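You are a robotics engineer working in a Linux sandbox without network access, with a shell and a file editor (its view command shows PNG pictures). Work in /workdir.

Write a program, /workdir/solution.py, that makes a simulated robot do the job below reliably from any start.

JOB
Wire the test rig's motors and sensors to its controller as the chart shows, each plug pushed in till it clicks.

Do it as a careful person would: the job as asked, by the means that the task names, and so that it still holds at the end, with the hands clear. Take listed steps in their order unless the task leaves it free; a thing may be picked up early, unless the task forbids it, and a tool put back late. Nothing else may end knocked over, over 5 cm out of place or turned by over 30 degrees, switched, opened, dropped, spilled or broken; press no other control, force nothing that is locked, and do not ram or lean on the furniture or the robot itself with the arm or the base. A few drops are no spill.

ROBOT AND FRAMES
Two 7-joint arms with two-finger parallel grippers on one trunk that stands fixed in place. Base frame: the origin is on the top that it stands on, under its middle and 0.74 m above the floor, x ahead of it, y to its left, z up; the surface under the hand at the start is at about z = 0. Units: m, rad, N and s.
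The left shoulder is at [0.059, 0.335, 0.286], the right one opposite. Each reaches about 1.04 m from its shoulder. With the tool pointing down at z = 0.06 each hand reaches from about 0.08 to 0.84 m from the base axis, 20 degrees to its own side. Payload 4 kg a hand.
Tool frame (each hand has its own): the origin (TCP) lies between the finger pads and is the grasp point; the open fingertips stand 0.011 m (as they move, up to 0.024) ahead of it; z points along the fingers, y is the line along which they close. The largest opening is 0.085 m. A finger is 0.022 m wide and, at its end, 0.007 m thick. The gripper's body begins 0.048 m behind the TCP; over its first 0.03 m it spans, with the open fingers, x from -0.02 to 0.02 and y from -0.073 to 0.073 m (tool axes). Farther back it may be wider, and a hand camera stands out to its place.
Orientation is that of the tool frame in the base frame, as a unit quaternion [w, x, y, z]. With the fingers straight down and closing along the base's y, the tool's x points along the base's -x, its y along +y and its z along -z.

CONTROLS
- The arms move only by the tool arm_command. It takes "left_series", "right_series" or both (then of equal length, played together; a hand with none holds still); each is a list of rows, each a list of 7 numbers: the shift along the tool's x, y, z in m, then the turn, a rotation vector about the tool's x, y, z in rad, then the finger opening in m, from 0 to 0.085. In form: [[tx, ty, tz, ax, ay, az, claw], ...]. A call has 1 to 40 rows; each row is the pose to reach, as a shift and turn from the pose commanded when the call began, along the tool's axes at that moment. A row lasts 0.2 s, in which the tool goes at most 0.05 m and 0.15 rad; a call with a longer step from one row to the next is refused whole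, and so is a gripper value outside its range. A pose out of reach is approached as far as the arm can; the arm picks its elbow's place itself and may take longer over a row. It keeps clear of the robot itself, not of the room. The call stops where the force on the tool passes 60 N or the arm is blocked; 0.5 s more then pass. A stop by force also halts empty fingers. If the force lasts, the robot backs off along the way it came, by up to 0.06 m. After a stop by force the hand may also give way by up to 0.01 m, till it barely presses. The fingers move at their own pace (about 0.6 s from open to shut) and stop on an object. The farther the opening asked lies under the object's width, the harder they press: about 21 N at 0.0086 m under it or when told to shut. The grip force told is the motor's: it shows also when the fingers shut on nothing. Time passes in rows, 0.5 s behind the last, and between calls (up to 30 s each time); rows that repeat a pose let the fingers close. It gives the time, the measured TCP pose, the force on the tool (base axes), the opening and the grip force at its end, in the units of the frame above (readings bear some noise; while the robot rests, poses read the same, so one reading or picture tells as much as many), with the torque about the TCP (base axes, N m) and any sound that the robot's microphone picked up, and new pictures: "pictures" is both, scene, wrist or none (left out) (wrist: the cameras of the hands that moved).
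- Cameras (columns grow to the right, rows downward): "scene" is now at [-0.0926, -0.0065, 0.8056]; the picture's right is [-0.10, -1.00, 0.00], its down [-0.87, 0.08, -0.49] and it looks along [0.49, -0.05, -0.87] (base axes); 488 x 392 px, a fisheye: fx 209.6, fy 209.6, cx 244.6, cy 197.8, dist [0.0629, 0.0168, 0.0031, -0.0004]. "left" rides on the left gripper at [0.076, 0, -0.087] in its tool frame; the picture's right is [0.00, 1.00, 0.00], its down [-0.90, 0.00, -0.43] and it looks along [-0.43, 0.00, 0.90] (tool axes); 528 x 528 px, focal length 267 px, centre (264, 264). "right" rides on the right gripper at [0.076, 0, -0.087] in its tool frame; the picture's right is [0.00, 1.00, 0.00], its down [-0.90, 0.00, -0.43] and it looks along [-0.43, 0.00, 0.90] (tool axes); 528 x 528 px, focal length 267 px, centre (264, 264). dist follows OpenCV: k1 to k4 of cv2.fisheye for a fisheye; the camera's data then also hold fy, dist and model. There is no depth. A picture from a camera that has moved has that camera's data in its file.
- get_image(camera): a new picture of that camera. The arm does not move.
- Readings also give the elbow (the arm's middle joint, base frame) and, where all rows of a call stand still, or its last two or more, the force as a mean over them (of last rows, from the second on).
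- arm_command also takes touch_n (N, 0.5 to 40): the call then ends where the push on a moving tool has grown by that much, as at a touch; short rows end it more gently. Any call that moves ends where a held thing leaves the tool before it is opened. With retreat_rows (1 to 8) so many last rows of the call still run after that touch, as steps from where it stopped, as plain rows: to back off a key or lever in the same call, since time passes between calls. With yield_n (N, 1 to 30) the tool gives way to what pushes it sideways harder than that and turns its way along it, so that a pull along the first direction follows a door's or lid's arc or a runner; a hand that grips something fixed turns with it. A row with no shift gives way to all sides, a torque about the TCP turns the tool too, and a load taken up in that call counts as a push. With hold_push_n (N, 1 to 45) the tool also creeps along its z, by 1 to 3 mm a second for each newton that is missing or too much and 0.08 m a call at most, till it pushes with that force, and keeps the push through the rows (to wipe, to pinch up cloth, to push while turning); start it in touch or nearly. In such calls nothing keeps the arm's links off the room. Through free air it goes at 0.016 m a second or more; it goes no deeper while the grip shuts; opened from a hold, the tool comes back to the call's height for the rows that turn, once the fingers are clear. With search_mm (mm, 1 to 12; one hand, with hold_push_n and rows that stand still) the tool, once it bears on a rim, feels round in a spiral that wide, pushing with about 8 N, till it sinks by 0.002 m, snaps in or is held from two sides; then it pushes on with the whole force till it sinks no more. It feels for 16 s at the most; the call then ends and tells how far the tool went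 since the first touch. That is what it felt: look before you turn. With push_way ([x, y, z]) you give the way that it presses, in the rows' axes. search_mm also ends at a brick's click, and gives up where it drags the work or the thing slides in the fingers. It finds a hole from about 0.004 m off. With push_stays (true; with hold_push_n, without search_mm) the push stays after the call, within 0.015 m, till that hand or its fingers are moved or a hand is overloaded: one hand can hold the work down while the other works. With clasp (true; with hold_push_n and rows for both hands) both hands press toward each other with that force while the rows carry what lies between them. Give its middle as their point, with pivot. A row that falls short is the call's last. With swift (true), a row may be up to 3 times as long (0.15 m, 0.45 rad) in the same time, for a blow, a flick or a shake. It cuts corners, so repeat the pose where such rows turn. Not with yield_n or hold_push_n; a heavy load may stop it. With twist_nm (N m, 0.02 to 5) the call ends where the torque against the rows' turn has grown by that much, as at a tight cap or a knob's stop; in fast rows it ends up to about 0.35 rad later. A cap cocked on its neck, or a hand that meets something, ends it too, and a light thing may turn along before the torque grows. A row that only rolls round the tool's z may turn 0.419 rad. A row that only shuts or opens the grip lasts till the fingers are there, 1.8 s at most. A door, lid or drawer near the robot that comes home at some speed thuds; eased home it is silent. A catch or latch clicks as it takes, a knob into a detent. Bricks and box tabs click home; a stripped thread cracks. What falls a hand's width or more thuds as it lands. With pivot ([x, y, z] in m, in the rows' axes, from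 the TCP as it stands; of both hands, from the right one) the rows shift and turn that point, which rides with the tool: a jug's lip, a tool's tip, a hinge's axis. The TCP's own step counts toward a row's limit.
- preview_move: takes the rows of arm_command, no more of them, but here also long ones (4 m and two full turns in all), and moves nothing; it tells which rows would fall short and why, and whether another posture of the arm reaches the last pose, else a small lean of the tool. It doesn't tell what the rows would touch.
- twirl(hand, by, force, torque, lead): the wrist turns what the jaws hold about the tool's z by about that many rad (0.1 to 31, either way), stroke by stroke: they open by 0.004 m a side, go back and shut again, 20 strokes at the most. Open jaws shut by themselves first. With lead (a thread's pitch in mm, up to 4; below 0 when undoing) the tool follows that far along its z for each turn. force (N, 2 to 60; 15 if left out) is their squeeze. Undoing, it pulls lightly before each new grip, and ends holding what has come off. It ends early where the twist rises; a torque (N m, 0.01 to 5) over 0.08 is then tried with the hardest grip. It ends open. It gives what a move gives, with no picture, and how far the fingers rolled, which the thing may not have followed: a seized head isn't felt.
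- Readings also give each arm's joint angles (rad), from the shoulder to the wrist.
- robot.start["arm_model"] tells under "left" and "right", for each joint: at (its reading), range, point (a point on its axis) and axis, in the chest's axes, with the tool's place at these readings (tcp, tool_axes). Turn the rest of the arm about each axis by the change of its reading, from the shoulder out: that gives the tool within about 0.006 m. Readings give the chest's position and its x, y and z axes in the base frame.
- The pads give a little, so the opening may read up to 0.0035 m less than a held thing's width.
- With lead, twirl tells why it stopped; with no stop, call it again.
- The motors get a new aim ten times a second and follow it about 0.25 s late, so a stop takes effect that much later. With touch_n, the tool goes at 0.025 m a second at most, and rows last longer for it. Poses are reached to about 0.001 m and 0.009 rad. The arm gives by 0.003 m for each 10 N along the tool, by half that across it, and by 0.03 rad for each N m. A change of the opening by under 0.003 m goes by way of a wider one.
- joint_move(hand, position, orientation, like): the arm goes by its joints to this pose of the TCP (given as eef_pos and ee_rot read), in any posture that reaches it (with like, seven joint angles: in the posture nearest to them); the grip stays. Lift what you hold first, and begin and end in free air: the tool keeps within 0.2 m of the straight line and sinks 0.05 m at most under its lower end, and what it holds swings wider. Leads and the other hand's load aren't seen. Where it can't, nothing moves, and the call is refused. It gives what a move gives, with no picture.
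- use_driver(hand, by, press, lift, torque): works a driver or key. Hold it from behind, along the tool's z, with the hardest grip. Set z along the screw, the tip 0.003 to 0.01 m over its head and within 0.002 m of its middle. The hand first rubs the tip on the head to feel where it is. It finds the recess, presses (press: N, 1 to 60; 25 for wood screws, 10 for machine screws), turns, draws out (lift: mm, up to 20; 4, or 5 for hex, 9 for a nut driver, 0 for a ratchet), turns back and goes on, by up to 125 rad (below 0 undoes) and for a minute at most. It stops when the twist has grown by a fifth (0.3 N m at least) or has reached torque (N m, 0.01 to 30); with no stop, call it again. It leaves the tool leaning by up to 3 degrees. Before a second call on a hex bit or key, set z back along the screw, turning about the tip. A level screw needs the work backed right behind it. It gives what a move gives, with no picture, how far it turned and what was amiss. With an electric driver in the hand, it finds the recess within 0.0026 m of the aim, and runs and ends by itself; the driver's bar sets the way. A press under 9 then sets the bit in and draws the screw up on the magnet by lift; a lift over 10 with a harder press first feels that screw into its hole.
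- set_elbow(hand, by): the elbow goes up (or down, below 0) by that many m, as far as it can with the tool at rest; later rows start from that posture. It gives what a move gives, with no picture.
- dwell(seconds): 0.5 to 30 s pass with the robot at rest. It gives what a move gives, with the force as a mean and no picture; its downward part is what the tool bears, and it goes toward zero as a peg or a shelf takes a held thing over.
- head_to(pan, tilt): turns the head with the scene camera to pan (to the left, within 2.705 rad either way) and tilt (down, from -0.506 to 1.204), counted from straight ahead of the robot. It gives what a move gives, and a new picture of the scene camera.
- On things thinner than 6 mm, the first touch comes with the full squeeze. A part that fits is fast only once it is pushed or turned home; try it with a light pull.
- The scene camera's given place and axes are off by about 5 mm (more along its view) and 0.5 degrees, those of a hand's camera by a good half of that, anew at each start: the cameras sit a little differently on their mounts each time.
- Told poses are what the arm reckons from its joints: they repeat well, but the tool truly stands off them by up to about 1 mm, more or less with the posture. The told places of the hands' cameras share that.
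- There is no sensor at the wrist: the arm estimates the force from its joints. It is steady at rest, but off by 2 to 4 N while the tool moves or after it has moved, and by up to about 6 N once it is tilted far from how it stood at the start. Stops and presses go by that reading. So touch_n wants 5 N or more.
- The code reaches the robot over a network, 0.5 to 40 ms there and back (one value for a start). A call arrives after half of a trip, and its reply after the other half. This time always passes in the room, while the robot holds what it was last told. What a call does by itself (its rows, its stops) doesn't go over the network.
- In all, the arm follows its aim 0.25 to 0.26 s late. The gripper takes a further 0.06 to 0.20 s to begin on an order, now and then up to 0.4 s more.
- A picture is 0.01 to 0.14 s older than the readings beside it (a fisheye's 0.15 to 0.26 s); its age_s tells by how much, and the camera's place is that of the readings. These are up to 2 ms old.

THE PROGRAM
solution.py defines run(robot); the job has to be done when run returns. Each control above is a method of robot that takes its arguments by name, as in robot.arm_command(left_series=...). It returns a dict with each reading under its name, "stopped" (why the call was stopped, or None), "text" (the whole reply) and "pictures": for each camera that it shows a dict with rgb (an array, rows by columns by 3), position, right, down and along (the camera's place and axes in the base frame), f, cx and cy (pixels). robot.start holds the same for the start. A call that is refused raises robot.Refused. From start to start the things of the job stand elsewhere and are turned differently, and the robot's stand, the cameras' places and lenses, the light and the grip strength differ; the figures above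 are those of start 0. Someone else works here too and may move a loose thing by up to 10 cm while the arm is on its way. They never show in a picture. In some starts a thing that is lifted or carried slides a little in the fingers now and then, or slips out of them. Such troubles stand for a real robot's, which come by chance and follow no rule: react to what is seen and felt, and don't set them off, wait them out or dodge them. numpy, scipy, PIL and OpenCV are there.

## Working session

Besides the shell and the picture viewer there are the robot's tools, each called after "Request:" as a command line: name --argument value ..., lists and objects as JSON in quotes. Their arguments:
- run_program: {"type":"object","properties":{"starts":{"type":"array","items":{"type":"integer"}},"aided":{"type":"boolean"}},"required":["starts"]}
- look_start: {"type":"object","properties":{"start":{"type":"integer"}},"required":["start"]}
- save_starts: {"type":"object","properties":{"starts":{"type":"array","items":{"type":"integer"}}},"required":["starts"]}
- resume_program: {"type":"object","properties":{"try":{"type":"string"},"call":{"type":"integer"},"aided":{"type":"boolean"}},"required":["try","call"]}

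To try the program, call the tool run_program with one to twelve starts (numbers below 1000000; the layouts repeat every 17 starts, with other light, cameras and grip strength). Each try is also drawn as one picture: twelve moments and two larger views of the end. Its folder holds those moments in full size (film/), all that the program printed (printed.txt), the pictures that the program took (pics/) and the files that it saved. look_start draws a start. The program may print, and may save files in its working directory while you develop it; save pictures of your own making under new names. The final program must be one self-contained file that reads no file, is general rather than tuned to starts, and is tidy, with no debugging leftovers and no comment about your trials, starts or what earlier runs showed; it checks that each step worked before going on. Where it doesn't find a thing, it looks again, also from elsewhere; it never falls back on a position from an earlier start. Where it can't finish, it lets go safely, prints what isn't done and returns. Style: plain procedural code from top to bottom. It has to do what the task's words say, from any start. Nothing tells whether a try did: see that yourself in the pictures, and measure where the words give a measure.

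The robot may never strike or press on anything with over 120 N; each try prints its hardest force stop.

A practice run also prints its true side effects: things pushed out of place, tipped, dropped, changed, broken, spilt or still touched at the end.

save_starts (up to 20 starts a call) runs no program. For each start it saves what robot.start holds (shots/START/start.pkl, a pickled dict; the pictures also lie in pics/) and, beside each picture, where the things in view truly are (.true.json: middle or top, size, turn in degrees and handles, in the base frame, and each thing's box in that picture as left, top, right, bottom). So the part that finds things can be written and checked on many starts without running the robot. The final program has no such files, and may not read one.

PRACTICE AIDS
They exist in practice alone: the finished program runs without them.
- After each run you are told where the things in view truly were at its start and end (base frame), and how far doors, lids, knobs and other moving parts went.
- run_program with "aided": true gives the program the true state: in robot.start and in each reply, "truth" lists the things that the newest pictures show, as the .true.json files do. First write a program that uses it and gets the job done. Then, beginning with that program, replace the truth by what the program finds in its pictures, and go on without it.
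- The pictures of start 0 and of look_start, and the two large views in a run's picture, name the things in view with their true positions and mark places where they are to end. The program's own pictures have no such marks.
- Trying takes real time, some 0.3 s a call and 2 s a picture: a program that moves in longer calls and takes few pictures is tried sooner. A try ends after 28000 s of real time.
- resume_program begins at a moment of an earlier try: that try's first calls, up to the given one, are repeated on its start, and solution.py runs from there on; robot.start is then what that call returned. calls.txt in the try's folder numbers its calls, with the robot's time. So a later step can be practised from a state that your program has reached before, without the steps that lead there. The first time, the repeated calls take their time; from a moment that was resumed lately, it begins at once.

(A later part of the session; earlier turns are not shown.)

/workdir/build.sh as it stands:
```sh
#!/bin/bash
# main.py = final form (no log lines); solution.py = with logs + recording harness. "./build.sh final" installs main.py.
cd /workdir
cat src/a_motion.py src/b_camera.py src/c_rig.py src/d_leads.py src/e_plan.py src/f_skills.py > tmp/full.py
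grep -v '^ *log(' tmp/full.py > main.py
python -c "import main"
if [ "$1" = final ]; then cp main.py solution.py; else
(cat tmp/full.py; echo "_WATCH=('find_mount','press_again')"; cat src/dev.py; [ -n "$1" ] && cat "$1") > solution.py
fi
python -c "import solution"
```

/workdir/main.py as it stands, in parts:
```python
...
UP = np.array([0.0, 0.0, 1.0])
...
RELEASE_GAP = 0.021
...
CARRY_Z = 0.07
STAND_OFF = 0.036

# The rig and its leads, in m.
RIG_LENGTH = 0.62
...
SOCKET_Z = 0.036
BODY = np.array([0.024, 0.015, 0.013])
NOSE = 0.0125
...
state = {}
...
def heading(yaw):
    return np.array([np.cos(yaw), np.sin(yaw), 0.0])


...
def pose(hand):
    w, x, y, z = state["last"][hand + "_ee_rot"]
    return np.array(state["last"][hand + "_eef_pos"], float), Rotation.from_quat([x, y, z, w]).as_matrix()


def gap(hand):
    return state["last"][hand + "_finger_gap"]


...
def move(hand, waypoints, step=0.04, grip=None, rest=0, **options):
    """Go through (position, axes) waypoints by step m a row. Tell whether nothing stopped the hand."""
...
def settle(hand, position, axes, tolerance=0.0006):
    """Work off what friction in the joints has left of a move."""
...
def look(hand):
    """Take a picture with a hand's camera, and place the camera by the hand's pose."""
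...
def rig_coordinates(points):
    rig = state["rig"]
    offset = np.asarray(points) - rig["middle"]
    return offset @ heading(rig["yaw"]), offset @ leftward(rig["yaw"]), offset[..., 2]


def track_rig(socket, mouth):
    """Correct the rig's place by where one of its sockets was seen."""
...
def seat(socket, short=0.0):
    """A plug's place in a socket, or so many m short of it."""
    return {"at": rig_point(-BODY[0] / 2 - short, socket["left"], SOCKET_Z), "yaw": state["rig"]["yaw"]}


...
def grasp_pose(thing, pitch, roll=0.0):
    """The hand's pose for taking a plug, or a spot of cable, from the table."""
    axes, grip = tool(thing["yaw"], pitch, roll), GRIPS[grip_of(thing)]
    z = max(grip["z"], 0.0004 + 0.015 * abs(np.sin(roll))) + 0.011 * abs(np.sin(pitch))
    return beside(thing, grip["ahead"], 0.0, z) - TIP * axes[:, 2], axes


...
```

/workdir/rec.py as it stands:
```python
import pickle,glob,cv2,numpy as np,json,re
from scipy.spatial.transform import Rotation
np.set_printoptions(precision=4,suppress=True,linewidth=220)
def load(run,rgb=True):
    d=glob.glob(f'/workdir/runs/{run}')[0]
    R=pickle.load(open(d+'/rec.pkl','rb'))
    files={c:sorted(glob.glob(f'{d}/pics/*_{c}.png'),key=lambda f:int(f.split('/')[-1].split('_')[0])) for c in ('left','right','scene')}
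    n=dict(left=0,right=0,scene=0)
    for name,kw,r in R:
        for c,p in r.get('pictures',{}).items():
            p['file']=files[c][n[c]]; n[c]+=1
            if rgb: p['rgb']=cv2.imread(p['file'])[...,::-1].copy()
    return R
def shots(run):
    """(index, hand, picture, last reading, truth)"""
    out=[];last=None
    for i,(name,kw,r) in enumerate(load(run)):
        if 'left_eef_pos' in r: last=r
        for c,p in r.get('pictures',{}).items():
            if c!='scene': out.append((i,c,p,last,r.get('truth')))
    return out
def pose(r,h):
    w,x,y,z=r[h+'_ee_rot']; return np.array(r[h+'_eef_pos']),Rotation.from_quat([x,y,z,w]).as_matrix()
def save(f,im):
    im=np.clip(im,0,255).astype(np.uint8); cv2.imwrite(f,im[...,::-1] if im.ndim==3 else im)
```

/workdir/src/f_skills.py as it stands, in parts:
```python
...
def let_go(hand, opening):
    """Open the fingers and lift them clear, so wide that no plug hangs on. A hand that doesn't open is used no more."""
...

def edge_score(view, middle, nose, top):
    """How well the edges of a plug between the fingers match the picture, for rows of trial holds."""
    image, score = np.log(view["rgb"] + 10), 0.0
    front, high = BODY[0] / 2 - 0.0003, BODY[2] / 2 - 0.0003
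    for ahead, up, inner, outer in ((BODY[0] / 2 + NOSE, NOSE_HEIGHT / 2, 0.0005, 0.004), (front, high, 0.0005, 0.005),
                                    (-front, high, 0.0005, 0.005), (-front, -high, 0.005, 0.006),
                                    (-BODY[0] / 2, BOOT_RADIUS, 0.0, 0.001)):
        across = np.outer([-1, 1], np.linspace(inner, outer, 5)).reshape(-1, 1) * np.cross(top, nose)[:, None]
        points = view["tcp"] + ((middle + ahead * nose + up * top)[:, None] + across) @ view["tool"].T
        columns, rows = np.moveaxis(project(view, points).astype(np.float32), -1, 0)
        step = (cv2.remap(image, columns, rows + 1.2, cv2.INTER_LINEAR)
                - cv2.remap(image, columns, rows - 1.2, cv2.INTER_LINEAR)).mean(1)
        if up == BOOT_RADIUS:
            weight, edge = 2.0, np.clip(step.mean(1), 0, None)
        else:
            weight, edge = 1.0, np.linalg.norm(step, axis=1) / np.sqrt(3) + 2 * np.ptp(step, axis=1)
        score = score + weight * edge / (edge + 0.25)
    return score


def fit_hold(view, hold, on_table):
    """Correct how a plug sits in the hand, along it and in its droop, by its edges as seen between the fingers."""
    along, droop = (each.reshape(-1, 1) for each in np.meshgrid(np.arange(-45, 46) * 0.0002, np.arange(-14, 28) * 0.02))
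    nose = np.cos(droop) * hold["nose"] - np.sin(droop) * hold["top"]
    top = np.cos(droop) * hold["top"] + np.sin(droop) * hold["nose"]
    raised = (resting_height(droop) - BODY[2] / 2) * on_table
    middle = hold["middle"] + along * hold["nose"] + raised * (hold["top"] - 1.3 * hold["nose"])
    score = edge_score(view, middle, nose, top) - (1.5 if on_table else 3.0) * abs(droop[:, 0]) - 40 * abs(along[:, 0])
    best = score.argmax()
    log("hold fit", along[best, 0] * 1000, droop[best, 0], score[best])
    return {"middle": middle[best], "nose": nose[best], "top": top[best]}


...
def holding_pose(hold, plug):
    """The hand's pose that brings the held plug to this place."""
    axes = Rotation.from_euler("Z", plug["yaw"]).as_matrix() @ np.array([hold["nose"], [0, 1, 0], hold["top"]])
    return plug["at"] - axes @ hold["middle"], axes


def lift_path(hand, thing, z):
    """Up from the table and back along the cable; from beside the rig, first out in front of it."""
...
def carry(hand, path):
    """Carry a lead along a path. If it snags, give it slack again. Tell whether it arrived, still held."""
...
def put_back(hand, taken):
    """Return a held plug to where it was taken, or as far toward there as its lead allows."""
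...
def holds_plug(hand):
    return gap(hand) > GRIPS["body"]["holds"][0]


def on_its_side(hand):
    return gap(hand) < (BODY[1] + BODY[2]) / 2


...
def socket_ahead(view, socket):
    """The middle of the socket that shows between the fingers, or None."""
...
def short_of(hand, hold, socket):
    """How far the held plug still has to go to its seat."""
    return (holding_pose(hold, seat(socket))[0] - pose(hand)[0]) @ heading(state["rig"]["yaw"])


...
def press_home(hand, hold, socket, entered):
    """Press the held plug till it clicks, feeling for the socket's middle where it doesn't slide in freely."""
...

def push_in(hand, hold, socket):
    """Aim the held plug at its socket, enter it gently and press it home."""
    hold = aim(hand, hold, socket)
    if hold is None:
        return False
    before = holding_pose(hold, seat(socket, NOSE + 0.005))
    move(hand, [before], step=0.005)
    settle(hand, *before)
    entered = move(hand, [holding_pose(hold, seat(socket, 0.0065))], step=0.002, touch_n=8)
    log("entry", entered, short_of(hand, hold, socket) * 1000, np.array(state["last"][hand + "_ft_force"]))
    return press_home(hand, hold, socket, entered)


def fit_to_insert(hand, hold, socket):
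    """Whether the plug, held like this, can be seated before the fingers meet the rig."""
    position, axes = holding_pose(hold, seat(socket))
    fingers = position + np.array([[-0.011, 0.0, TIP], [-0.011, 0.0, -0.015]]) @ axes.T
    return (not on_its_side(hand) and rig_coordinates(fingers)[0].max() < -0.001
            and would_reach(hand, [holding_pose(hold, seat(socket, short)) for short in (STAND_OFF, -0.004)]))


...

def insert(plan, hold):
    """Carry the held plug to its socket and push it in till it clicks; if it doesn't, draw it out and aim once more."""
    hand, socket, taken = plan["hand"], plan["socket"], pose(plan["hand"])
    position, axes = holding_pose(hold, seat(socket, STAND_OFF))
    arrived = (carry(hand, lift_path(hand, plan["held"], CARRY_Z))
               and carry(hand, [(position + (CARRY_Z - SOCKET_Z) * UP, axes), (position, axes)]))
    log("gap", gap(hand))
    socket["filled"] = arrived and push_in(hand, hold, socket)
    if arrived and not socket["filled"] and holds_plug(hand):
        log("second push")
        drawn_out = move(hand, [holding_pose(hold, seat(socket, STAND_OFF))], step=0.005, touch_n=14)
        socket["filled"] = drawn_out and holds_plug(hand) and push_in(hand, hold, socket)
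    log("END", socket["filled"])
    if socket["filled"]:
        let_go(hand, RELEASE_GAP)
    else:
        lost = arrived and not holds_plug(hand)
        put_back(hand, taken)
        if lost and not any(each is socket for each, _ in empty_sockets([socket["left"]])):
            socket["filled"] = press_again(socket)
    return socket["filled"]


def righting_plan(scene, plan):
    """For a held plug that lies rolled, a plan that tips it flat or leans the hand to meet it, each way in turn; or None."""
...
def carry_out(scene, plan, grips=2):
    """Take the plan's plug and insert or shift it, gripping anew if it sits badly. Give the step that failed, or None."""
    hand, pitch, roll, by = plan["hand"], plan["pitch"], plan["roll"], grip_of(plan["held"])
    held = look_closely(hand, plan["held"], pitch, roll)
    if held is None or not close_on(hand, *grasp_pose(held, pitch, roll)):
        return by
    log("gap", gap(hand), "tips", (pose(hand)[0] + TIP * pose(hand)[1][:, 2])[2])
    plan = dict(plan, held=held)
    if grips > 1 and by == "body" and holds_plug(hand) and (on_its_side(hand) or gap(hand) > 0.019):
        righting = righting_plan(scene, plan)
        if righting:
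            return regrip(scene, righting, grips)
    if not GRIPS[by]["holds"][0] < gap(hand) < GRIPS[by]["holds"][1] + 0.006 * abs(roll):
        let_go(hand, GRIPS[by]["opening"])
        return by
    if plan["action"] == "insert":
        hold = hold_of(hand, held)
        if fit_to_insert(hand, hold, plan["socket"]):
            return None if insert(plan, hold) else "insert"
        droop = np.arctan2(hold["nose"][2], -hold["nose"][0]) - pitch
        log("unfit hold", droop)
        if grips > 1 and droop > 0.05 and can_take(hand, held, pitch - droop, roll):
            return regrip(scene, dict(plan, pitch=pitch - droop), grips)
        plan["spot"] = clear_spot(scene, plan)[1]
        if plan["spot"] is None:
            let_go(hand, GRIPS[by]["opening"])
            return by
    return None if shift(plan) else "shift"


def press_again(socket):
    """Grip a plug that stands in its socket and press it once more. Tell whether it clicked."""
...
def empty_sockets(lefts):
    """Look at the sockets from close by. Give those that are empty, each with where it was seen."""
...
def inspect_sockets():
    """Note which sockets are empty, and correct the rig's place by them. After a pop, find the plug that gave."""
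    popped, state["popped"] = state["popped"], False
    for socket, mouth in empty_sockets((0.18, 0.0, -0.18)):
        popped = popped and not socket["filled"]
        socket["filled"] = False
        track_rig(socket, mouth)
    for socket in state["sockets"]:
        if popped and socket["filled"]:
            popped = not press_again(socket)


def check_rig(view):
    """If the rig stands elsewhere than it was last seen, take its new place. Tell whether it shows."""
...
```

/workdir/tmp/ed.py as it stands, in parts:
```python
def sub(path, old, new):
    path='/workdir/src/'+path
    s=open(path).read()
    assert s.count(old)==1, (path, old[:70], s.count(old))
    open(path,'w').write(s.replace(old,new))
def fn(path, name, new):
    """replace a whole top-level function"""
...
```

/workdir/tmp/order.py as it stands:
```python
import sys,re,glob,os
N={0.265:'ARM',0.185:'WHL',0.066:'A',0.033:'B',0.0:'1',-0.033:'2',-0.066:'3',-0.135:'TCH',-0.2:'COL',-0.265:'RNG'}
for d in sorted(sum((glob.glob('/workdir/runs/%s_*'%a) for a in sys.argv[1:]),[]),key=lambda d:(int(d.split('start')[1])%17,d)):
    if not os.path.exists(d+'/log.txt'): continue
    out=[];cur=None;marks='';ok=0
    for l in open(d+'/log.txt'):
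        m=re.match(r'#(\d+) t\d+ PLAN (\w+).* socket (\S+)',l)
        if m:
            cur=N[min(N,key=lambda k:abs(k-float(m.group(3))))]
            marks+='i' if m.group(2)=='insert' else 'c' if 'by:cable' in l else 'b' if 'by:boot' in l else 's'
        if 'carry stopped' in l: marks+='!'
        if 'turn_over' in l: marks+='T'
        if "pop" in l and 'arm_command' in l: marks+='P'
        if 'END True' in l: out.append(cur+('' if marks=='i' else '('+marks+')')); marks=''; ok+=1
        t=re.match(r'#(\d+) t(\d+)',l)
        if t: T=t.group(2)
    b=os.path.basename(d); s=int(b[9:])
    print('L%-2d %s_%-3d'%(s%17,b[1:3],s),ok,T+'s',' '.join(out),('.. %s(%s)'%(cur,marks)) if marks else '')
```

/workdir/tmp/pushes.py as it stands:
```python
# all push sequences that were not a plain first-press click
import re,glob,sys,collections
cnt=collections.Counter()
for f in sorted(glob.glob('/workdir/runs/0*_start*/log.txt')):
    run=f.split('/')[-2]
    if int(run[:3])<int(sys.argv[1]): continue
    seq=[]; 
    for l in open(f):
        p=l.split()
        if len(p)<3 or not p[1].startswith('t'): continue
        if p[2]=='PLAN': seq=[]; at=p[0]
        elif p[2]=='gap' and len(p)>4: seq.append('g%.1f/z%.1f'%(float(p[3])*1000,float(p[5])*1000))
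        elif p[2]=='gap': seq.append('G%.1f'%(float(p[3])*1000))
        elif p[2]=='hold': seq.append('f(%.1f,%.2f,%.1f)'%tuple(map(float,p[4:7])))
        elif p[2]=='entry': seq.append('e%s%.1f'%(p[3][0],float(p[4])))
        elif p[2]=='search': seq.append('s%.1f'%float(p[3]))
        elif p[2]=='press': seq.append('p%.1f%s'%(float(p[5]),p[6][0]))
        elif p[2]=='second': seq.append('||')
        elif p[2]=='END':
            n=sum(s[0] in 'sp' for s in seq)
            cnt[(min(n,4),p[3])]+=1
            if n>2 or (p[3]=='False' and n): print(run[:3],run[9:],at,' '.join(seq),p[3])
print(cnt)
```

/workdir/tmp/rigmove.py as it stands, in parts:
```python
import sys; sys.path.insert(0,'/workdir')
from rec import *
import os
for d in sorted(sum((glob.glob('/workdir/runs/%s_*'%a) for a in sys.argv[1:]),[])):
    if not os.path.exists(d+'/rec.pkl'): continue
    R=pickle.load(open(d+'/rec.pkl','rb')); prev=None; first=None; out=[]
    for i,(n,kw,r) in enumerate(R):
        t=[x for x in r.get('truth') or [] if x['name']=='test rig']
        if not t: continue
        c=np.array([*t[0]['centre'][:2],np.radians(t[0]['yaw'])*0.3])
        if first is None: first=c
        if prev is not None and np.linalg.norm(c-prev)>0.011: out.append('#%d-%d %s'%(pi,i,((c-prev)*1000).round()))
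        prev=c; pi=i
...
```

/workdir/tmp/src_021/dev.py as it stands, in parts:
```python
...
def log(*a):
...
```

View /workdir/tmp/g.png

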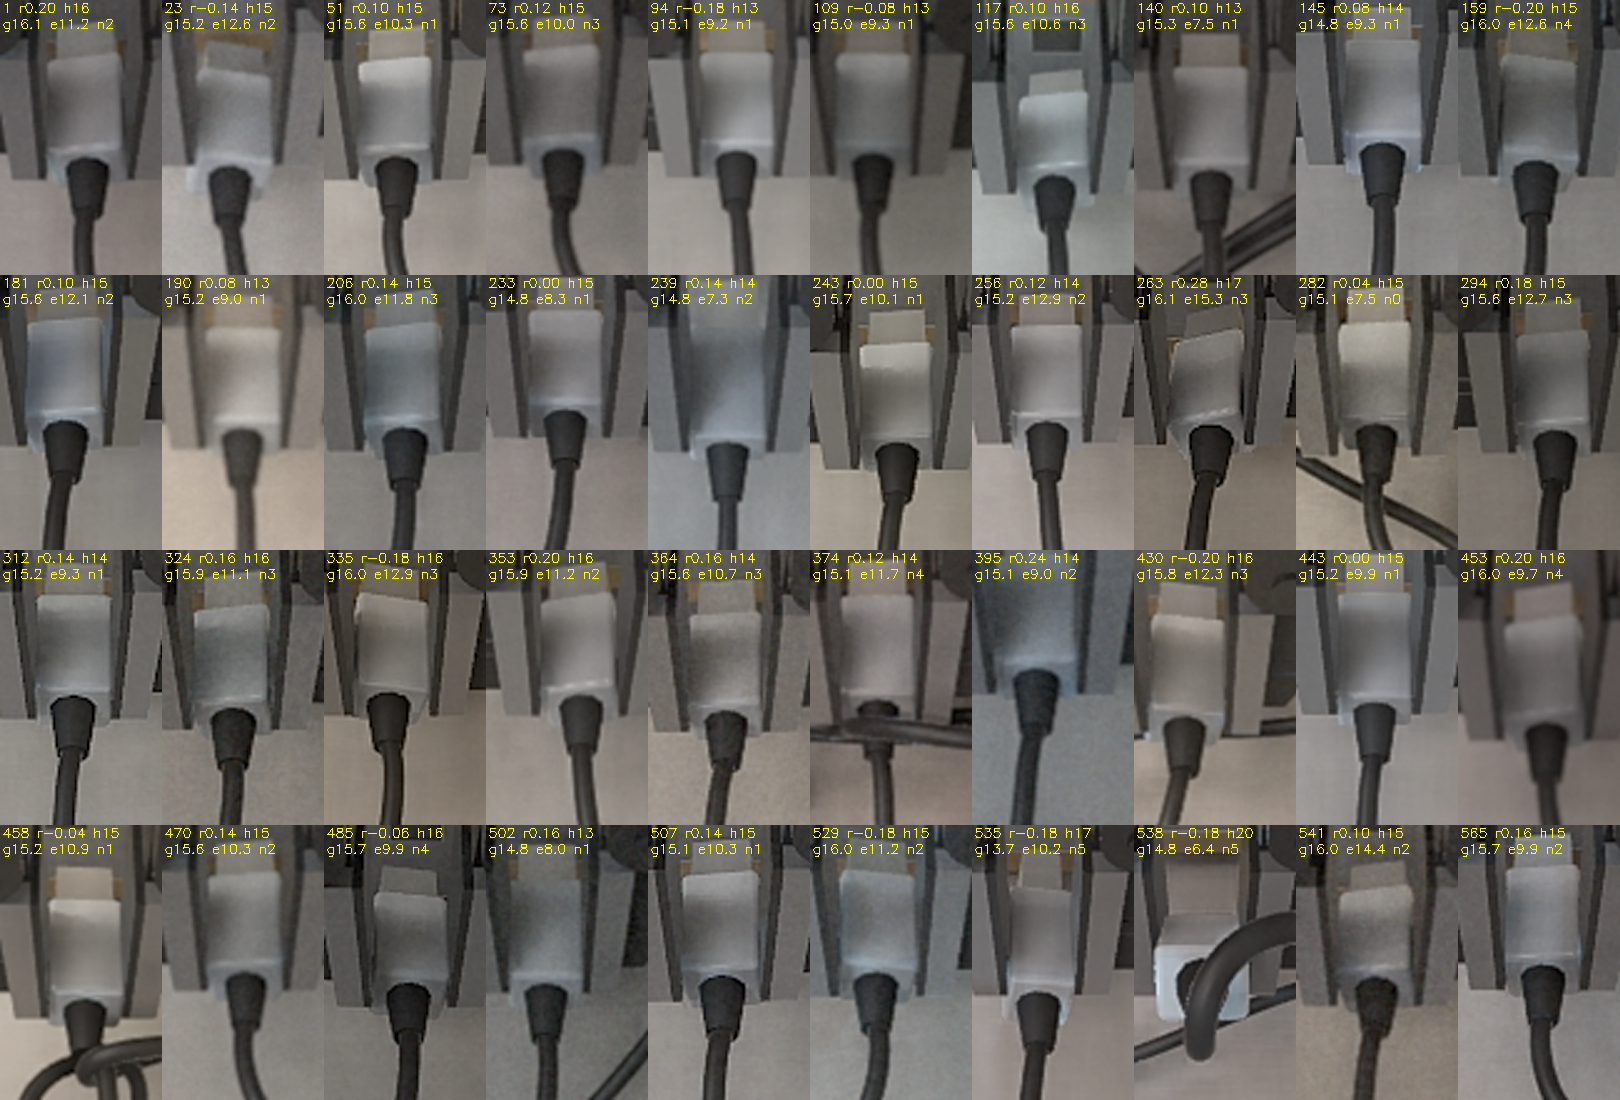

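```bash
cd /workdir && cat > tmp/e41.py <<'E'
from ed import *
F='f_skills.py'
sub(F,'''def edge_score(view, middle, nose, top):
    """How well the edges of a plug between the fingers match the picture, for rows of trial holds."""
''','''def edge_score(view, middle, nose, top):
    """How well the edges of a plug between the fingers match the picture, for each of some trial holds."""
''')
sub(F,'''    return {"middle": middle[best], "nose": nose[best], "top": top[best]}
''','''    return {"middle": middle[best], "nose": nose[best], "top": top[best],
            "corrected": abs(along[best, 0]) + 0.02 * abs(droop[best, 0])}


def fit_roll(view, hold):
    """Correct a hold for a plug that sits rolled between the fingertips, as far as the hand can lean at a socket."""
    along, roll = (each.reshape(-1, 1) for each in np.meshgrid(np.arange(-6, 7) * 0.0002, np.arange(-20, 21) * 0.02))
    side = np.cross(hold["top"], hold["nose"])
    middle = hold["middle"] + along * hold["nose"] - 0.0035 * np.sin(roll) * side
    score = edge_score(view, middle, hold["nose"], np.cos(roll) * hold["top"] + np.sin(roll) * side)
    best = roll[np.argmax(score - 0.3 * abs(roll[:, 0])), 0]
    lean = np.clip(best, -0.16, 0.16)
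    log("roll", best)
    return dict(hold, middle=hold["middle"] - 0.0035 * np.sin(best) * side, top=np.cos(lean) * hold["top"] + np.sin(lean) * side)
''')
sub(F,'''    axes = Rotation.from_euler("Z", plug["yaw"]).as_matrix() @ np.array([hold["nose"], [0, 1, 0], hold["top"]])
''','''    in_hand = np.array([hold["nose"], np.cross(hold["top"], hold["nose"]), hold["top"]])
    axes = Rotation.from_euler("Z", plug["yaw"]).as_matrix() @ in_hand
''')
fn(F,'push_in','''
def push_in(hand, hold, socket):
    """Enter the held plug gently and press it home."""
    before = holding_pose(hold, seat(socket, NOSE + 0.005))
    move(hand, [before], step=0.005)
    settle(hand, *before)
    entered = move(hand, [holding_pose(hold, seat(socket, 0.0065))], step=0.002, touch_n=8)
    log("entry", entered, short_of(hand, hold, socket) * 1000, np.array(state["last"][hand + "_ft_force"]))
    return press_home(hand, hold, socket, entered)
''')
fn(F,'aim','''
def touch_face(hand):
    """From before a socket, touch the rig's face above it with the held plug and come back. Give the pose at the touch."""
    position, axes = pose(hand)
    near, far = (position + 0.012 * UP + (STAND_OFF - NOSE + past) * heading(state["rig"]["yaw"]) for past in (-0.013, 0.015))
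    move(hand, [(near, axes)], step=0.005)
    move(hand, [(far, axes)], step=0.001, touch_n=6)
    touched = pose(hand)
    log("touch", bool(state["last"]["stopped"]), np.array(state["last"][hand + "_ft_force"]))
    move(hand, [(near, axes), (position, axes)], step=0.008, rest=1)
    return touched


def felt_hold(hand, hold, touched):
    """A picture tells which way the plug's nose lies, and a touch how far. Give the hold that fits both, or None."""
    tip = hold["middle"] + (BODY[0] / 2 + NOSE) * hold["nose"]
    farther, sight = -rig_coordinates(touched[0] + touched[1] @ tip)[0], tip - state["mount"][hand]
    log("felt", farther * 1000)
    if not -0.009 < farther < 0.006:
        return None
    return dict(hold, middle=hold["middle"] + sight * farther / (sight @ hold["nose"]) * (abs(farther) > 0.0015))


def aim(hand, hold, socket, by_touch):
    """With the held plug before its socket, find both anew. Give the plug's hold, or None if it can't go in."""
    touched = by_touch and touch_face(hand)
    position, axes = pose(hand)
    for back in (0.0, 0.012):
        move(hand, [(position - back * heading(state["rig"]["yaw"]) + 0.5 * back * UP, axes)], step=0.01)
        view = look(hand)
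        mouth = socket_ahead(view, socket)
        log("mouth", None if mouth is None else (np.array(rig_coordinates(mouth))[:2] - [0, socket["left"]]) * 1000)
        if mouth is not None:
            break
    if mouth is None or on_its_side(hand):
        return None
    track_rig(socket, mouth)
    now = fit_hold(view, hold, False)
    hold = now if now["corrected"] > 0.002 else hold
    if gap(hand) > BODY[1] + 0.0004:
        leaning = fit_roll(view, hold)
        hold = leaning if fit_to_insert(hand, leaning, socket) else hold
    return felt_hold(hand, hold, touched) if touched else hold
''')
fn(F,'insert','''
def insert(plan, hold):
    """Carry the held plug to its socket and push it in till it clicks. If it doesn't, aim anew; last of all, grip it anew."""
    hand, socket, taken = plan["hand"], plan["socket"], pose(plan["hand"])
    position, axes = holding_pose(hold, seat(socket, STAND_OFF))
    if not (carry(hand, lift_path(hand, plan["held"], CARRY_Z))
            and carry(hand, [(position + (CARRY_Z - SOCKET_Z) * UP, axes), (position, axes)])):
        put_back(hand, taken)
        return False
    log("gap", gap(hand))
    aimed = aim(hand, hold, socket, hold["corrected"] > DOUBTFUL)
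    clicked = aimed and push_in(hand, aimed, socket)
    if not clicked and holds_plug(hand):
        log("second push")
        drawn_out = move(hand, [holding_pose(hold, seat(socket, STAND_OFF))], step=0.005, touch_n=14)
        aimed = drawn_out and holds_plug(hand) and aim(hand, hold, socket, True)
        clicked = aimed and push_in(hand, aimed, socket)
    log("END", bool(clicked))
    if holds_plug(hand) and not (clicked or aimed and short_of(hand, aimed, socket) < 0.005):
        put_back(hand, taken)
        return False
    let_go(hand, RELEASE_GAP)
    return clicked or not any(each is socket for each, _ in empty_sockets([socket["left"]])) and press_again(socket)
''')
sub(F,'''            return None if insert(plan, hold) else "insert"
''','''            plan["socket"]["filled"] = insert(plan, hold)
            return None if plan["socket"]["filled"] else "insert"
''')
sub('a_motion.py','STAND_OFF = 0.036\n','STAND_OFF = 0.036\nDOUBTFUL = 0.003\n')
sub(F,'''    for socket, mouth in empty_sockets((0.18, 0.0, -0.18)):
        popped = popped and not socket["filled"]
        socket["filled"] = False
        track_rig(socket, mouth)
    for socket in state["sockets"]:
        if popped and socket["filled"]:
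            popped = not press_again(socket)
''','''    for socket, mouth in empty_sockets((0.18, 0.0, -0.18)):
        popped = popped and not socket["filled"]
        socket.update(filled=False, unlatched=False)
        track_rig(socket, mouth)
    for socket in state["sockets"]:
        if popped and socket["filled"]:
            popped = not press_again(socket)
        elif socket["unlatched"] and press_again(socket):
            socket.update(filled=True, unlatched=False)
''') if 0 else None
E
cd tmp && python e41.py && cd .. && ./build.sh && grep -n "def press_again" -B3 -A14 main.py
```

```text
1324-    return None if shift(plan) else "shift"
1325-
1326-
1327:def press_again(socket):
1328-    """Grip a plug that stands in its socket and press it once more. Tell whether it clicked."""
1329-    for hand, pitch in ((hand, pitch) for pitch in PITCHES for hand in state["hands"] if can_insert(hand, socket, pitch)):
1330-        position, axes = carrying_pose(seat(socket, 0.003), pitch)
1331-        if bring(hand, position + 0.06 * UP, axes, RELEASE_GAP) and close_on(hand, position, axes):
1332-            hold = hold_of(hand, seat(socket, 0.003), False)
1333-            loose = short_of(hand, hold, socket) > 0.004
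1334-            clicked = gap(hand) > 0.014 and (press(hand, hold, socket, 0.007) or loose and press_home(hand, hold, socket, False))
1335-            let_go(hand, RELEASE_GAP)
1336-            return clicked
1337-    return False
1338-
1339-
1340-# ---------------------------------------------------------------- the job
1341-
```

```bash
cd /workdir && cat > tmp/e42.py <<'E'
from ed import *
F='f_skills.py'
sub(F,'''    """Grip a plug that stands in its socket and press it once more. Tell whether it clicked."""
''','''    """Grip a plug that stands in its socket and press it. Tell whether it clicked; if it never has, lay it down."""
''')
sub(F,'''            let_go(hand, RELEASE_GAP)
            return clicked
''','''            if clicked or socket["filled"]:
                let_go(hand, RELEASE_GAP)
            else:
                put_back(hand, grasp_pose(seat(socket, 0.09), pitch))
            return clicked
''')
E
cd tmp && python e42.py && cd .. && echo "DOUBTFUL=-1" > tmp/x_touch.py && ./build.sh tmp/x_touch.py
```

```text
(no output)
```

Request:
run_program --starts '[81,84,68,71,41,20]' --aided true

```text
start 81: the program ran to its end; ended at 852 s after 489 calls; force stops 0; side effects: none; picture: runs/022_start81/film.png
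truly, at the start (base frame, m): black lead middle [0.208, -0.038, 0.003]; lead plug middle [0.215, 0.181, 0.007], turned -4.0 degrees; black lead middle [0.191, 0.065, 0.005]; lead plug middle [0.156, 0.283, 0.007], turned 9.0 degrees; lead plug middle [0.238, -0.149, 0.007], turned -157.0 degrees; black lead middle [0.285, 0.091, 0.003]; lead plug middle [0.271, 0.311, 0.007], turned 9.0 degrees; lead plug middle [0.291, -0.13, 0.007], turned -177.0 degrees; black lead middle [0.259, 0.001, 0.003]; lead plug middle [0.245, 0.222, 0.007], turned 10.0 degrees; lead plug middle [0.252, -0.22, 0.007], turned 177.0 degrees; black lead middle [0.337, -0.008, 0.003]; lead plug middle [0.325, 0.213, 0.007], turned 3.0 degrees; lead plug middle [0.35, -0.229, 0.007], turned -177.0 degrees; test rig middle [0.455, 0.023, 0.043], turned -89.0 degrees; wiring chart middle [0.629, 0.06, 0.133], turned -89.0 degrees
truly, at the end (base frame, m): black lead middle [0.295, -0.058, 0.024]; lead plug middle [0.376, 0.039, 0.036], turned -92.0 degrees; black lead middle [0.287, 0.197, 0.017]; lead plug middle [0.377, 0.072, 0.036], turned -92.0 degrees; black lead middle [0.277, 0.134, 0.014]; lead plug middle [0.382, 0.224, 0.036], turned -92.0 degrees; lead plug middle [0.378, 0.105, 0.036], turned -91.0 degrees; black lead middle [0.261, -0.03, 0.016]; lead plug middle [0.375, 0.006, 0.036], turned -92.0 degrees; black lead middle [0.294, -0.035, 0.018]; lead plug middle [0.374, -0.027, 0.036], turned -93.0 degrees

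start 84: the program ran to its end; ended at 646 s after 382 calls; force stops 0; side effects: none; picture: runs/022_start84/film.png
truly, at the start (base frame, m): black lead middle [0.177, 0.103, 0.003]; lead plug middle [0.197, 0.324, 0.007], turned -5.0 degrees; lead plug middle [0.157, -0.117, 0.007], turned 175.0 degrees; black lead middle [0.226, 0.033, 0.003]; lead plug middle [0.214, 0.254, 0.007], turned 3.0 degrees; lead plug middle [0.236, -0.189, 0.007], turned -177.0 degrees; black lead middle [0.298, -0.067, 0.003]; lead plug middle [0.27, 0.153, 0.007], turned 7.0 degrees; lead plug middle [0.327, -0.286, 0.007], turned -171.0 degrees; black lead middle [0.308, 0.074, 0.004]; lead plug middle [0.292, 0.294, 0.007], turned 3.0 degrees; lead plug middle [0.352, -0.143, 0.007], turned -159.0 degrees; black lead middle [0.333, 0.009, 0.003]; lead plug middle [0.336, 0.231, 0.007], turned -1.0 degrees; lead plug middle [0.33, -0.212, 0.007], turned -179.0 degrees; test rig middle [0.448, -0.022, 0.043], turned -87.0 degrees
truly, at the end (base frame, m): black lead middle [0.267, 0.122, 0.017]; lead plug middle [0.365, 0.24, 0.036], turned -87.0 degrees; lead plug middle [0.376, 0.008, 0.036], turned -87.0 degrees; black lead middle [0.288, -0.16, 0.018]; lead plug middle [0.377, -0.025, 0.036], turned -87.0 degrees; lead plug middle [0.389, -0.29, 0.036], turned -88.0 degrees; black lead middle [0.294, 0.039, 0.018]; lead plug middle [0.369, 0.16, 0.036], turned -87.0 degrees; lead plug middle [0.374, 0.041, 0.036], turned -86.0 degrees; black lead middle [0.316, -0.049, 0.02]; lead plug middle [0.379, -0.058, 0.036], turned -89.0 degrees; lead plug middle [0.384, -0.16, 0.036], turned -87.0 degrees; black lead middle [0.3, -0.114, 0.017]; lead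 plug middle [0.38, -0.091, 0.036], turned -88.0 degrees; lead plug middle [0.385, -0.224, 0.036], turned -89.0 degrees

start 68: the program ran to its end; ended at 593 s after 333 calls; force stops 0; side effects: none; picture: runs/022_start68/film.png
truly, at the start (base frame, m): black lead middle [0.16, -0.123, 0.003]; lead plug middle [0.088, 0.084, 0.007], turned 16.0 degrees; lead plug middle [0.186, -0.334, 0.007], turned 171.0 degrees; black lead middle [0.15, 0.028, 0.004]; lead plug middle [0.184, 0.243, 0.007], turned 2.0 degrees; lead plug middle [0.102, -0.185, 0.007], turned 178.0 degrees; black lead middle [0.217, 0.031, 0.003]; lead plug middle [0.22, 0.253, 0.007], turned -1.0 degrees; black lead middle [0.242, -0.035, 0.003]; lead plug middle [0.244, 0.187, 0.007], turned -1.0 degrees; lead plug middle [0.24, -0.256, 0.007], turned 179.0 degrees; black lead middle [0.286, -0.038, 0.003]; lead plug middle [0.281, 0.184, 0.007], turned 1.0 degrees; lead plug middle [0.291, -0.259, 0.007], turned -179.0 degrees; wiring chart middle [0.582, -0.005, 0.133], turned -88.0 degrees; test rig middle [0.401, -0.029, 0.043], turned -92.0 degrees
truly, at the end (base frame, m): black lead middle [0.23, -0.154, 0.022]; lead plug middle [0.331, -0.027, 0.036], turned -92.0 degrees; lead plug middle [0.323, -0.292, 0.036], turned -92.0 degrees; black lead middle [0.232, 0.123, 0.018]; lead plug middle [0.338, 0.237, 0.036], turned -91.0 degrees; lead plug middle [0.332, 0.006, 0.036], turned -92.0 degrees; black lead middle [0.214, -0.1, 0.017]; lead plug middle [0.33, -0.061, 0.036], turned -90.0 degrees; lead plug middle [0.327, -0.162, 0.036], turned -92.0 degrees; black lead middle [0.233, 0.08, 0.014]; lead plug middle [0.336, 0.158, 0.036], turned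 -92.0 degrees; lead plug middle [0.333, 0.038, 0.036], turned -90.0 degrees; black lead middle [0.262, -0.094, 0.021]; lead plug middle [0.329, -0.093, 0.036], turned -92.0 degrees; lead plug middle [0.324, -0.226, 0.036], turned -95.0 degrees

start 71: the program ran to its end; ended at 652 s after 357 calls; force stops 0; side effects: none; picture: runs/022_start71/film.png
truly, at the start (base frame, m): black lead middle [0.166, 0.038, 0.003]; lead plug middle [0.202, 0.256, 0.007], turned -9.0 degrees; lead plug middle [0.129, -0.181, 0.007], turned 171.0 degrees; black lead middle [0.233, 0.103, 0.003]; lead plug middle [0.243, 0.324, 0.007], turned -3.0 degrees; lead plug middle [0.223, -0.119, 0.007], turned 177.0 degrees; black lead middle [0.269, 0.052, 0.003]; lead plug middle [0.277, 0.273, 0.007], turned -2.0 degrees; lead plug middle [0.261, -0.169, 0.007], turned 178.0 degrees; black lead middle [0.333, 0.166, 0.004]; lead plug middle [0.352, 0.386, 0.007], turned -5.0 degrees; lead plug middle [0.316, -0.054, 0.007], turned 175.0 degrees; black lead middle [0.333, 0.009, 0.004]; lead plug middle [0.344, 0.228, 0.007], turned -7.0 degrees; lead plug middle [0.32, -0.212, 0.007], turned 175.0 degrees; test rig middle [0.436, 0.014, 0.043], turned -89.0 degrees
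truly, at the end (base frame, m): black lead middle [0.26, 0.163, 0.017]; lead plug middle [0.362, 0.279, 0.036], turned -89.0 degrees; lead plug middle [0.365, 0.046, 0.036], turned -89.0 degrees; black lead middle [0.27, -0.121, 0.022]; lead plug middle [0.366, 0.014, 0.036], turned -89.0 degrees; lead plug middle [0.367, -0.251, 0.036], turned -90.0 degrees; black lead middle [0.252, -0.067, 0.017]; lead plug middle [0.366, -0.019, 0.036], turned -90.0 degrees; lead plug middle [0.367, -0.122, 0.036], turned -89.0 degrees; black lead middle [0.276, 0.124, 0.016]; lead plug middle [0.362, 0.199, 0.036], turned -90.0 degrees; lead plug middle [0.365, 0.078, 0.036], turned -85.0 degrees; black lead middle [0.323, -0.043, 0.028]; lead plug middle [0.365, -0.051, 0.036], turned -93.0 degrees; lead plug middle [0.367, -0.185, 0.036], turned -94.0 degrees

start 41: the program ran to its end; ended at 846 s after 490 calls; force stops 0; side effects: none; picture: runs/022_start41/film.png
truly, at the start (base frame, m): black lead middle [0.122, -0.147, 0.003]; lead plug middle [0.079, 0.068, 0.007], turned 6.0 degrees; black lead middle [0.162, -0.004, 0.004]; lead plug middle [0.094, -0.215, 0.007], turned 157.0 degrees; black lead middle [0.219, -0.183, 0.004]; lead plug middle [0.214, -0.403, 0.007], turned 178.0 degrees; black lead middle [0.219, -0.097, 0.003]; lead plug middle [0.24, -0.316, 0.007], turned -177.0 degrees; black lead middle [0.292, -0.147, 0.003]; lead plug middle [0.289, -0.369, 0.007], turned 179.0 degrees; wiring chart middle [0.582, -0.175, 0.133], turned -90.0 degrees; test rig middle [0.391, -0.095, 0.043], turned -90.0 degrees
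truly, at the end (base frame, m): black lead middle [0.222, -0.225, 0.022]; lead plug middle [0.32, -0.095, 0.036], turned -90.0 degrees; lead plug middle [0.321, -0.36, 0.036], turned -90.0 degrees; black lead middle [0.218, 0.053, 0.018]; lead plug middle [0.319, 0.17, 0.036], turned -89.0 degrees; lead plug middle [0.321, -0.062, 0.036], turned -91.0 degrees; black lead middle [0.217, 0.001, 0.013]; lead plug middle [0.321, 0.09, 0.036], turned -90.0 degrees; lead plug middle [0.32, -0.03, 0.036], turned -88.0 degrees; black lead middle [0.206, -0.173, 0.017]; lead plug middle [0.321, -0.128, 0.036], turned -89.0 degrees; lead plug middle [0.32, -0.23, 0.036], turned -90.0 degrees; black lead middle [0.251, -0.166, 0.02]; lead plug middle [0.321, -0.161, 0.036], turned -91.0 degrees; lead plug middle [0.321, -0.295, 0.036], turned -92.0 degrees

start 20: the program ran to its end; ended at 885 s after 483 calls; force stops 0; side effects: none; picture: runs/022_start20/film.png
truly, at the start (base frame, m): black lead middle [0.166, 0.038, 0.003]; lead plug middle [0.202, 0.256, 0.007], turned -9.0 degrees; lead plug middle [0.13, -0.181, 0.007], turned 171.0 degrees; black lead middle [0.233, 0.103, 0.003]; lead plug middle [0.243, 0.324, 0.007], turned -3.0 degrees; lead plug middle [0.223, -0.119, 0.007], turned 177.0 degrees; black lead middle [0.269, 0.052, 0.003]; lead plug middle [0.277, 0.273, 0.007], turned -2.0 degrees; lead plug middle [0.261, -0.169, 0.007], turned 178.0 degrees; black lead middle [0.333, 0.166, 0.004]; lead plug middle [0.352, 0.386, 0.007], turned -5.0 degrees; lead plug middle [0.316, -0.054, 0.007], turned 175.0 degrees; black lead middle [0.333, 0.009, 0.004]; lead plug middle [0.344, 0.228, 0.007], turned -7.0 degrees; lead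 plug middle [0.32, -0.212, 0.007], turned 175.0 degrees; test rig middle [0.436, 0.014, 0.043], turned -89.0 degrees
truly, at the end (base frame, m): black lead middle [0.281, 0.125, 0.023]; lead plug middle [0.361, 0.278, 0.036], turned -87.0 degrees; lead plug middle [0.365, 0.047, 0.036], turned -91.0 degrees; black lead middle [0.275, -0.108, 0.019]; lead plug middle [0.366, 0.014, 0.036], turned -89.0 degrees; lead plug middle [0.367, -0.251, 0.036], turned -90.0 degrees; black lead middle [0.251, -0.075, 0.016]; lead plug middle [0.366, -0.02, 0.036], turned -88.0 degrees; lead plug middle [0.367, -0.122, 0.036], turned -89.0 degrees; black lead middle [0.302, 0.083, 0.03]; lead plug middle [0.361, 0.197, 0.036], turned -83.0 degrees; lead plug middle [0.365, 0.079, 0.036], turned -89.0 degrees; black lead middle [0.311, -0.048, 0.022]; lead plug middle [0.365, -0.052, 0.036], turned -92.0 degrees; lead plug middle [0.366, -0.186, 0.036], turned -91.0 degrees
```

```bash
cd /workdir; python tmp/verify.py 022; python tmp/order.py 022; python tmp/rigmove.py 022; for r in runs/022_*; do echo $r; grep " felt " $r/log.txt | awk '{printf "%.1f ",$4}'; echo; grep " mouth " $r/log.txt | sed 's/.*mouth //' | tr '\n' ' ' | sed 's/\([0-9]\.[0-9]\)[0-9]*/\1/g'; echo; grep " touch " $r/log.txt | awk '{printf "%s ",substr($4,1,1)}'; echo; done; sed -i "s/elif p\[2\]=='second'/elif p[2] in('felt','roll'): seq.append('%s%.2f'%(p[2],float(p[3])))\n        elif p[2]=='second'/; s/if n>2 or/if n>1 or any(s.startswith('roll') for s in seq) or/" tmp/pushes.py; python tmp/pushes.py 22
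```

```text
022_start20 OK  depth -71.4 res -1.6..1.3
022_start41 OK  depth -70.5 res -0.9..0.9
022_start68 OK  depth -70.2 res -0.9..0.3
022_start71 OK  depth -71.1 res -1.1..1.0
022_start81 OK  depth -71.3 res -0.9..0.9
022_start84 OK  depth -71.0 res -1.0..0.8
L0  22_68  10 592s COL 3 WHL A(ci) TCH 2 ARM B RNG 1 
L3  22_20  10 885s COL 3(bi) WHL(si) A(i!csbc!csi) TCH 2 ARM B RNG 1(b!ib!i) 
L3  22_71  10 652s COL 3 WHL(si) A TCH 2 ARM B RNG 1 
L7  22_41  10 846s COL(s!bi) 3(ii) WHL A(bci) TCH 2 ARM B RNG(sciibi) 1 
L13 22_81  11 852s COL 3 WHL A TCH 2 RNG 1 ARM RNG(ii!i!sPi) B(ibiici) 
L16 22_84  10 646s COL 3 WHL A(ibi) TCH 2 ARM(i!si) B RNG 1 
022_start81 total [ -8.  14. -16.] ['#290-291 [-10.  14. -16.]']
runs/022_start20
0.9 -0.5 -0.9 0.2 0.6 1.0 0.4 0.6 0.3 0.1 
[2.1 0.4] [-1.9  0.9] [-0. -0.] [ 1.3 -0.5] [-0. -0.] [-0.6  1.4] [-0.6 -2.9] [1.9 0.9] [-0.6  0.0] [-1.1  0.9] 
T T T T T T T T T T 
runs/022_start41
1.9 1.1 0.1 1.7 1.9 0.3 0.4 1.9 1.4 2.8 
[0.7 0.5] [-0.   0.5] [-0.7  0.0] [-0.  -0.5] [-0.   0.5] [-0. -2.] [-0.   1.5] [1.4 0.5] [0.9 0.0] [ 1.4 -0.5 ] 
T T T T T T T T T T 
runs/022_start68
1.0 0.4 -0.1 1.2 1.2 0.5 -0.4 1.0 1.2 -0.8 
[-0. -0.] [0.6 0.4] [-0.6 -0.4] [-0.   0.5] [ 0.7 -0.4 ] [-0.6  0.5] [-0.  -0.5] [ 0.6 -0.4 ] [-0.6  0.9] [-0.7   0.0] 
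T T T T T T T T T T 
runs/022_start71
0.6 0.6 -0.4 4.6 4.6 0.3 1.9 0.2 0.4 -0.4 0.5 
[1.2 0.4] [-1.2  0.4] [-0.   0.5] [ 1.2 -1.0] [-0.  1.] [-0.   0.5] [ 0.7 -3.5] [-1.4  2.4] [ 0.6 -0.5] [-1.2  1.0 ] [0.6 0.0] 
T T T T T T T T T T T 
runs/022_start81
-0.2 1.3 0.9 1.3 0.5 1.3 1.0 1.0 1.2 0.3 0.5 
[-2.1  0.9] [ 2.0 -0.0] [ 0.  -0.5] [-0.6 -0.5] [-0.6  0.4] [ 1.3 -0.0] [-1.4  0.9] [ 0.7 -0.5] [-0.6 -0.9 ] [-1.3  1.4] [-0.8 -0.0] 
T T T T T T T T T T T 
runs/022_start84
1.7 1.1 0.4 2.2 1.8 0.7 0.7 2.0 1.1 1.0 
[2.0 1.0] [-0.6 -1.0] [0.6 0.5] [ 2.0 -0.5] [-0.6 -0.0] [-1.3   0.4] [0. 0.] [ 1.4 -0.4] [-0.   1.5] [-2.0 -0.0] 
T T T T T T T T T T 
022 20 #29 g15.6/z5.1 f(0.8,0.04,3.8) G15.6 f(-0.4,0.00,3.8) roll0.20 felt0.93 eF10.4 s3.0 p2.8F s2.2 p1.7F s-0.2 True
022 20 #78 g15.3/z4.7 f(-0.8,0.02,4.0) G15.3 f(-0.2,-0.02,3.5) felt-0.51 eF11.8 s3.7 p-0.4T True
022 20 #124 g15.3/z4.4 f(0.0,0.02,3.7) G15.3 f(-0.2,-0.02,3.7) felt-0.91 eT8.2 p0.9F s-0.3 True
022 20 #320 g15.0/z4.4 f(0.4,0.04,3.8) G15.3 f(0.0,0.00,3.8) felt0.43 eF12.7 s4.6 p3.4F s0.5 True
022 20 #377 g15.3/z3.8 f(0.2,0.00,3.7) G15.3 f(0.0,0.02,3.7) felt0.35 eF12.6 s5.0 p3.6F s0.3 True
022 41 #65 g16.5/z4.3 f(0.6,0.04,3.2) G16.5 f(0.2,0.00,3.7) roll0.22 felt1.87 eT8.8 p-0.7T True
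022 41 #180 g14.7/z4.3 f(0.4,0.06,3.9) G15.2 f(0.2,-0.04,4.0) felt1.68 eF10.2 s2.3 p-0.2T True
022 41 #264 g14.7/z5.0 f(0.0,0.04,3.6) G14.7 f(-0.8,-0.04,3.5) felt0.37 eT9.1 p3.2F s1.8 p0.2T True
022 68 #29 g16.4/z4.9 f(1.4,0.06,3.4) G16.4 f(0.2,0.00,3.7) roll0.12 felt1.01 eT10.6 s0.8 True
022 68 #212 g15.1/z4.4 f(0.8,0.02,3.9) G15.1 f(-0.6,0.00,3.5) felt-0.42 eT8.7 p1.5F s-0.2 True
022 68 #270 g16.4/z5.1 f(1.0,0.02,3.4) G16.4 f(0.4,0.02,3.7) roll-0.16 felt1.19 eT9.8 p0.7T True
022 68 #297 g16.4/z5.7 f(-0.2,0.00,3.5) G16.4 f(-1.2,0.00,3.4) roll0.14 felt-0.82 eT8.3 p-1.1T True
022 71 #56 g15.7/z8.0 f(-0.2,0.04,3.1) G15.7 f(-0.2,0.00,4.2) felt0.65 eF13.0 s5.4 p0.9T True
022 71 #101 g14.7/z4.4 f(0.0,0.02,4.1) G15.2 f(0.0,-0.04,3.7) felt-0.39 eT8.3 p1.1F s0.3 True
022 71 #134 g15.2/z5.0 f(0.6,0.00,3.8) G15.2 f(-2.4,-0.24,3.0) felt4.58 eT10.7 s3.5 p1.6F s-2.6 p-2.8F s-2.8 p-2.5F || f(-3.6,-0.12,2.8) felt4.58 eT9.0 p-1.2T True
022 71 #203 g14.7/z4.2 f(0.6,0.04,3.9) G15.2 f(0.0,-0.02,4.1) felt1.87 eF11.8 s3.3 p-1.3T True
022 71 #230 g15.2/z4.9 f(0.4,0.06,4.0) G14.7 f(0.0,0.00,4.2) felt0.15 eT8.8 p1.6F s0.5 True
022 81 #361 g15.5/z4.6 f(1.4,0.02,4.1) G15.5 f(0.0,0.02,4.0) roll0.14 felt0.29 eT9.4 p1.9F s-2.6 True
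022 84 #59 g16.0/z5.5 f(1.6,0.00,3.6) G15.6 f(0.2,0.00,3.8) roll-0.16 felt1.08 eT7.1 p0.3T True
022 84 #343 g15.2/z4.9 f(0.0,0.02,4.1) G15.2 f(0.4,0.00,4.2) felt0.97 eF13.4 s5.2 p0.2T True
Counter({(1, 'True'): 46, (2, 'True'): 10, (3, 'True'): 3, (4, 'True'): 2})
```

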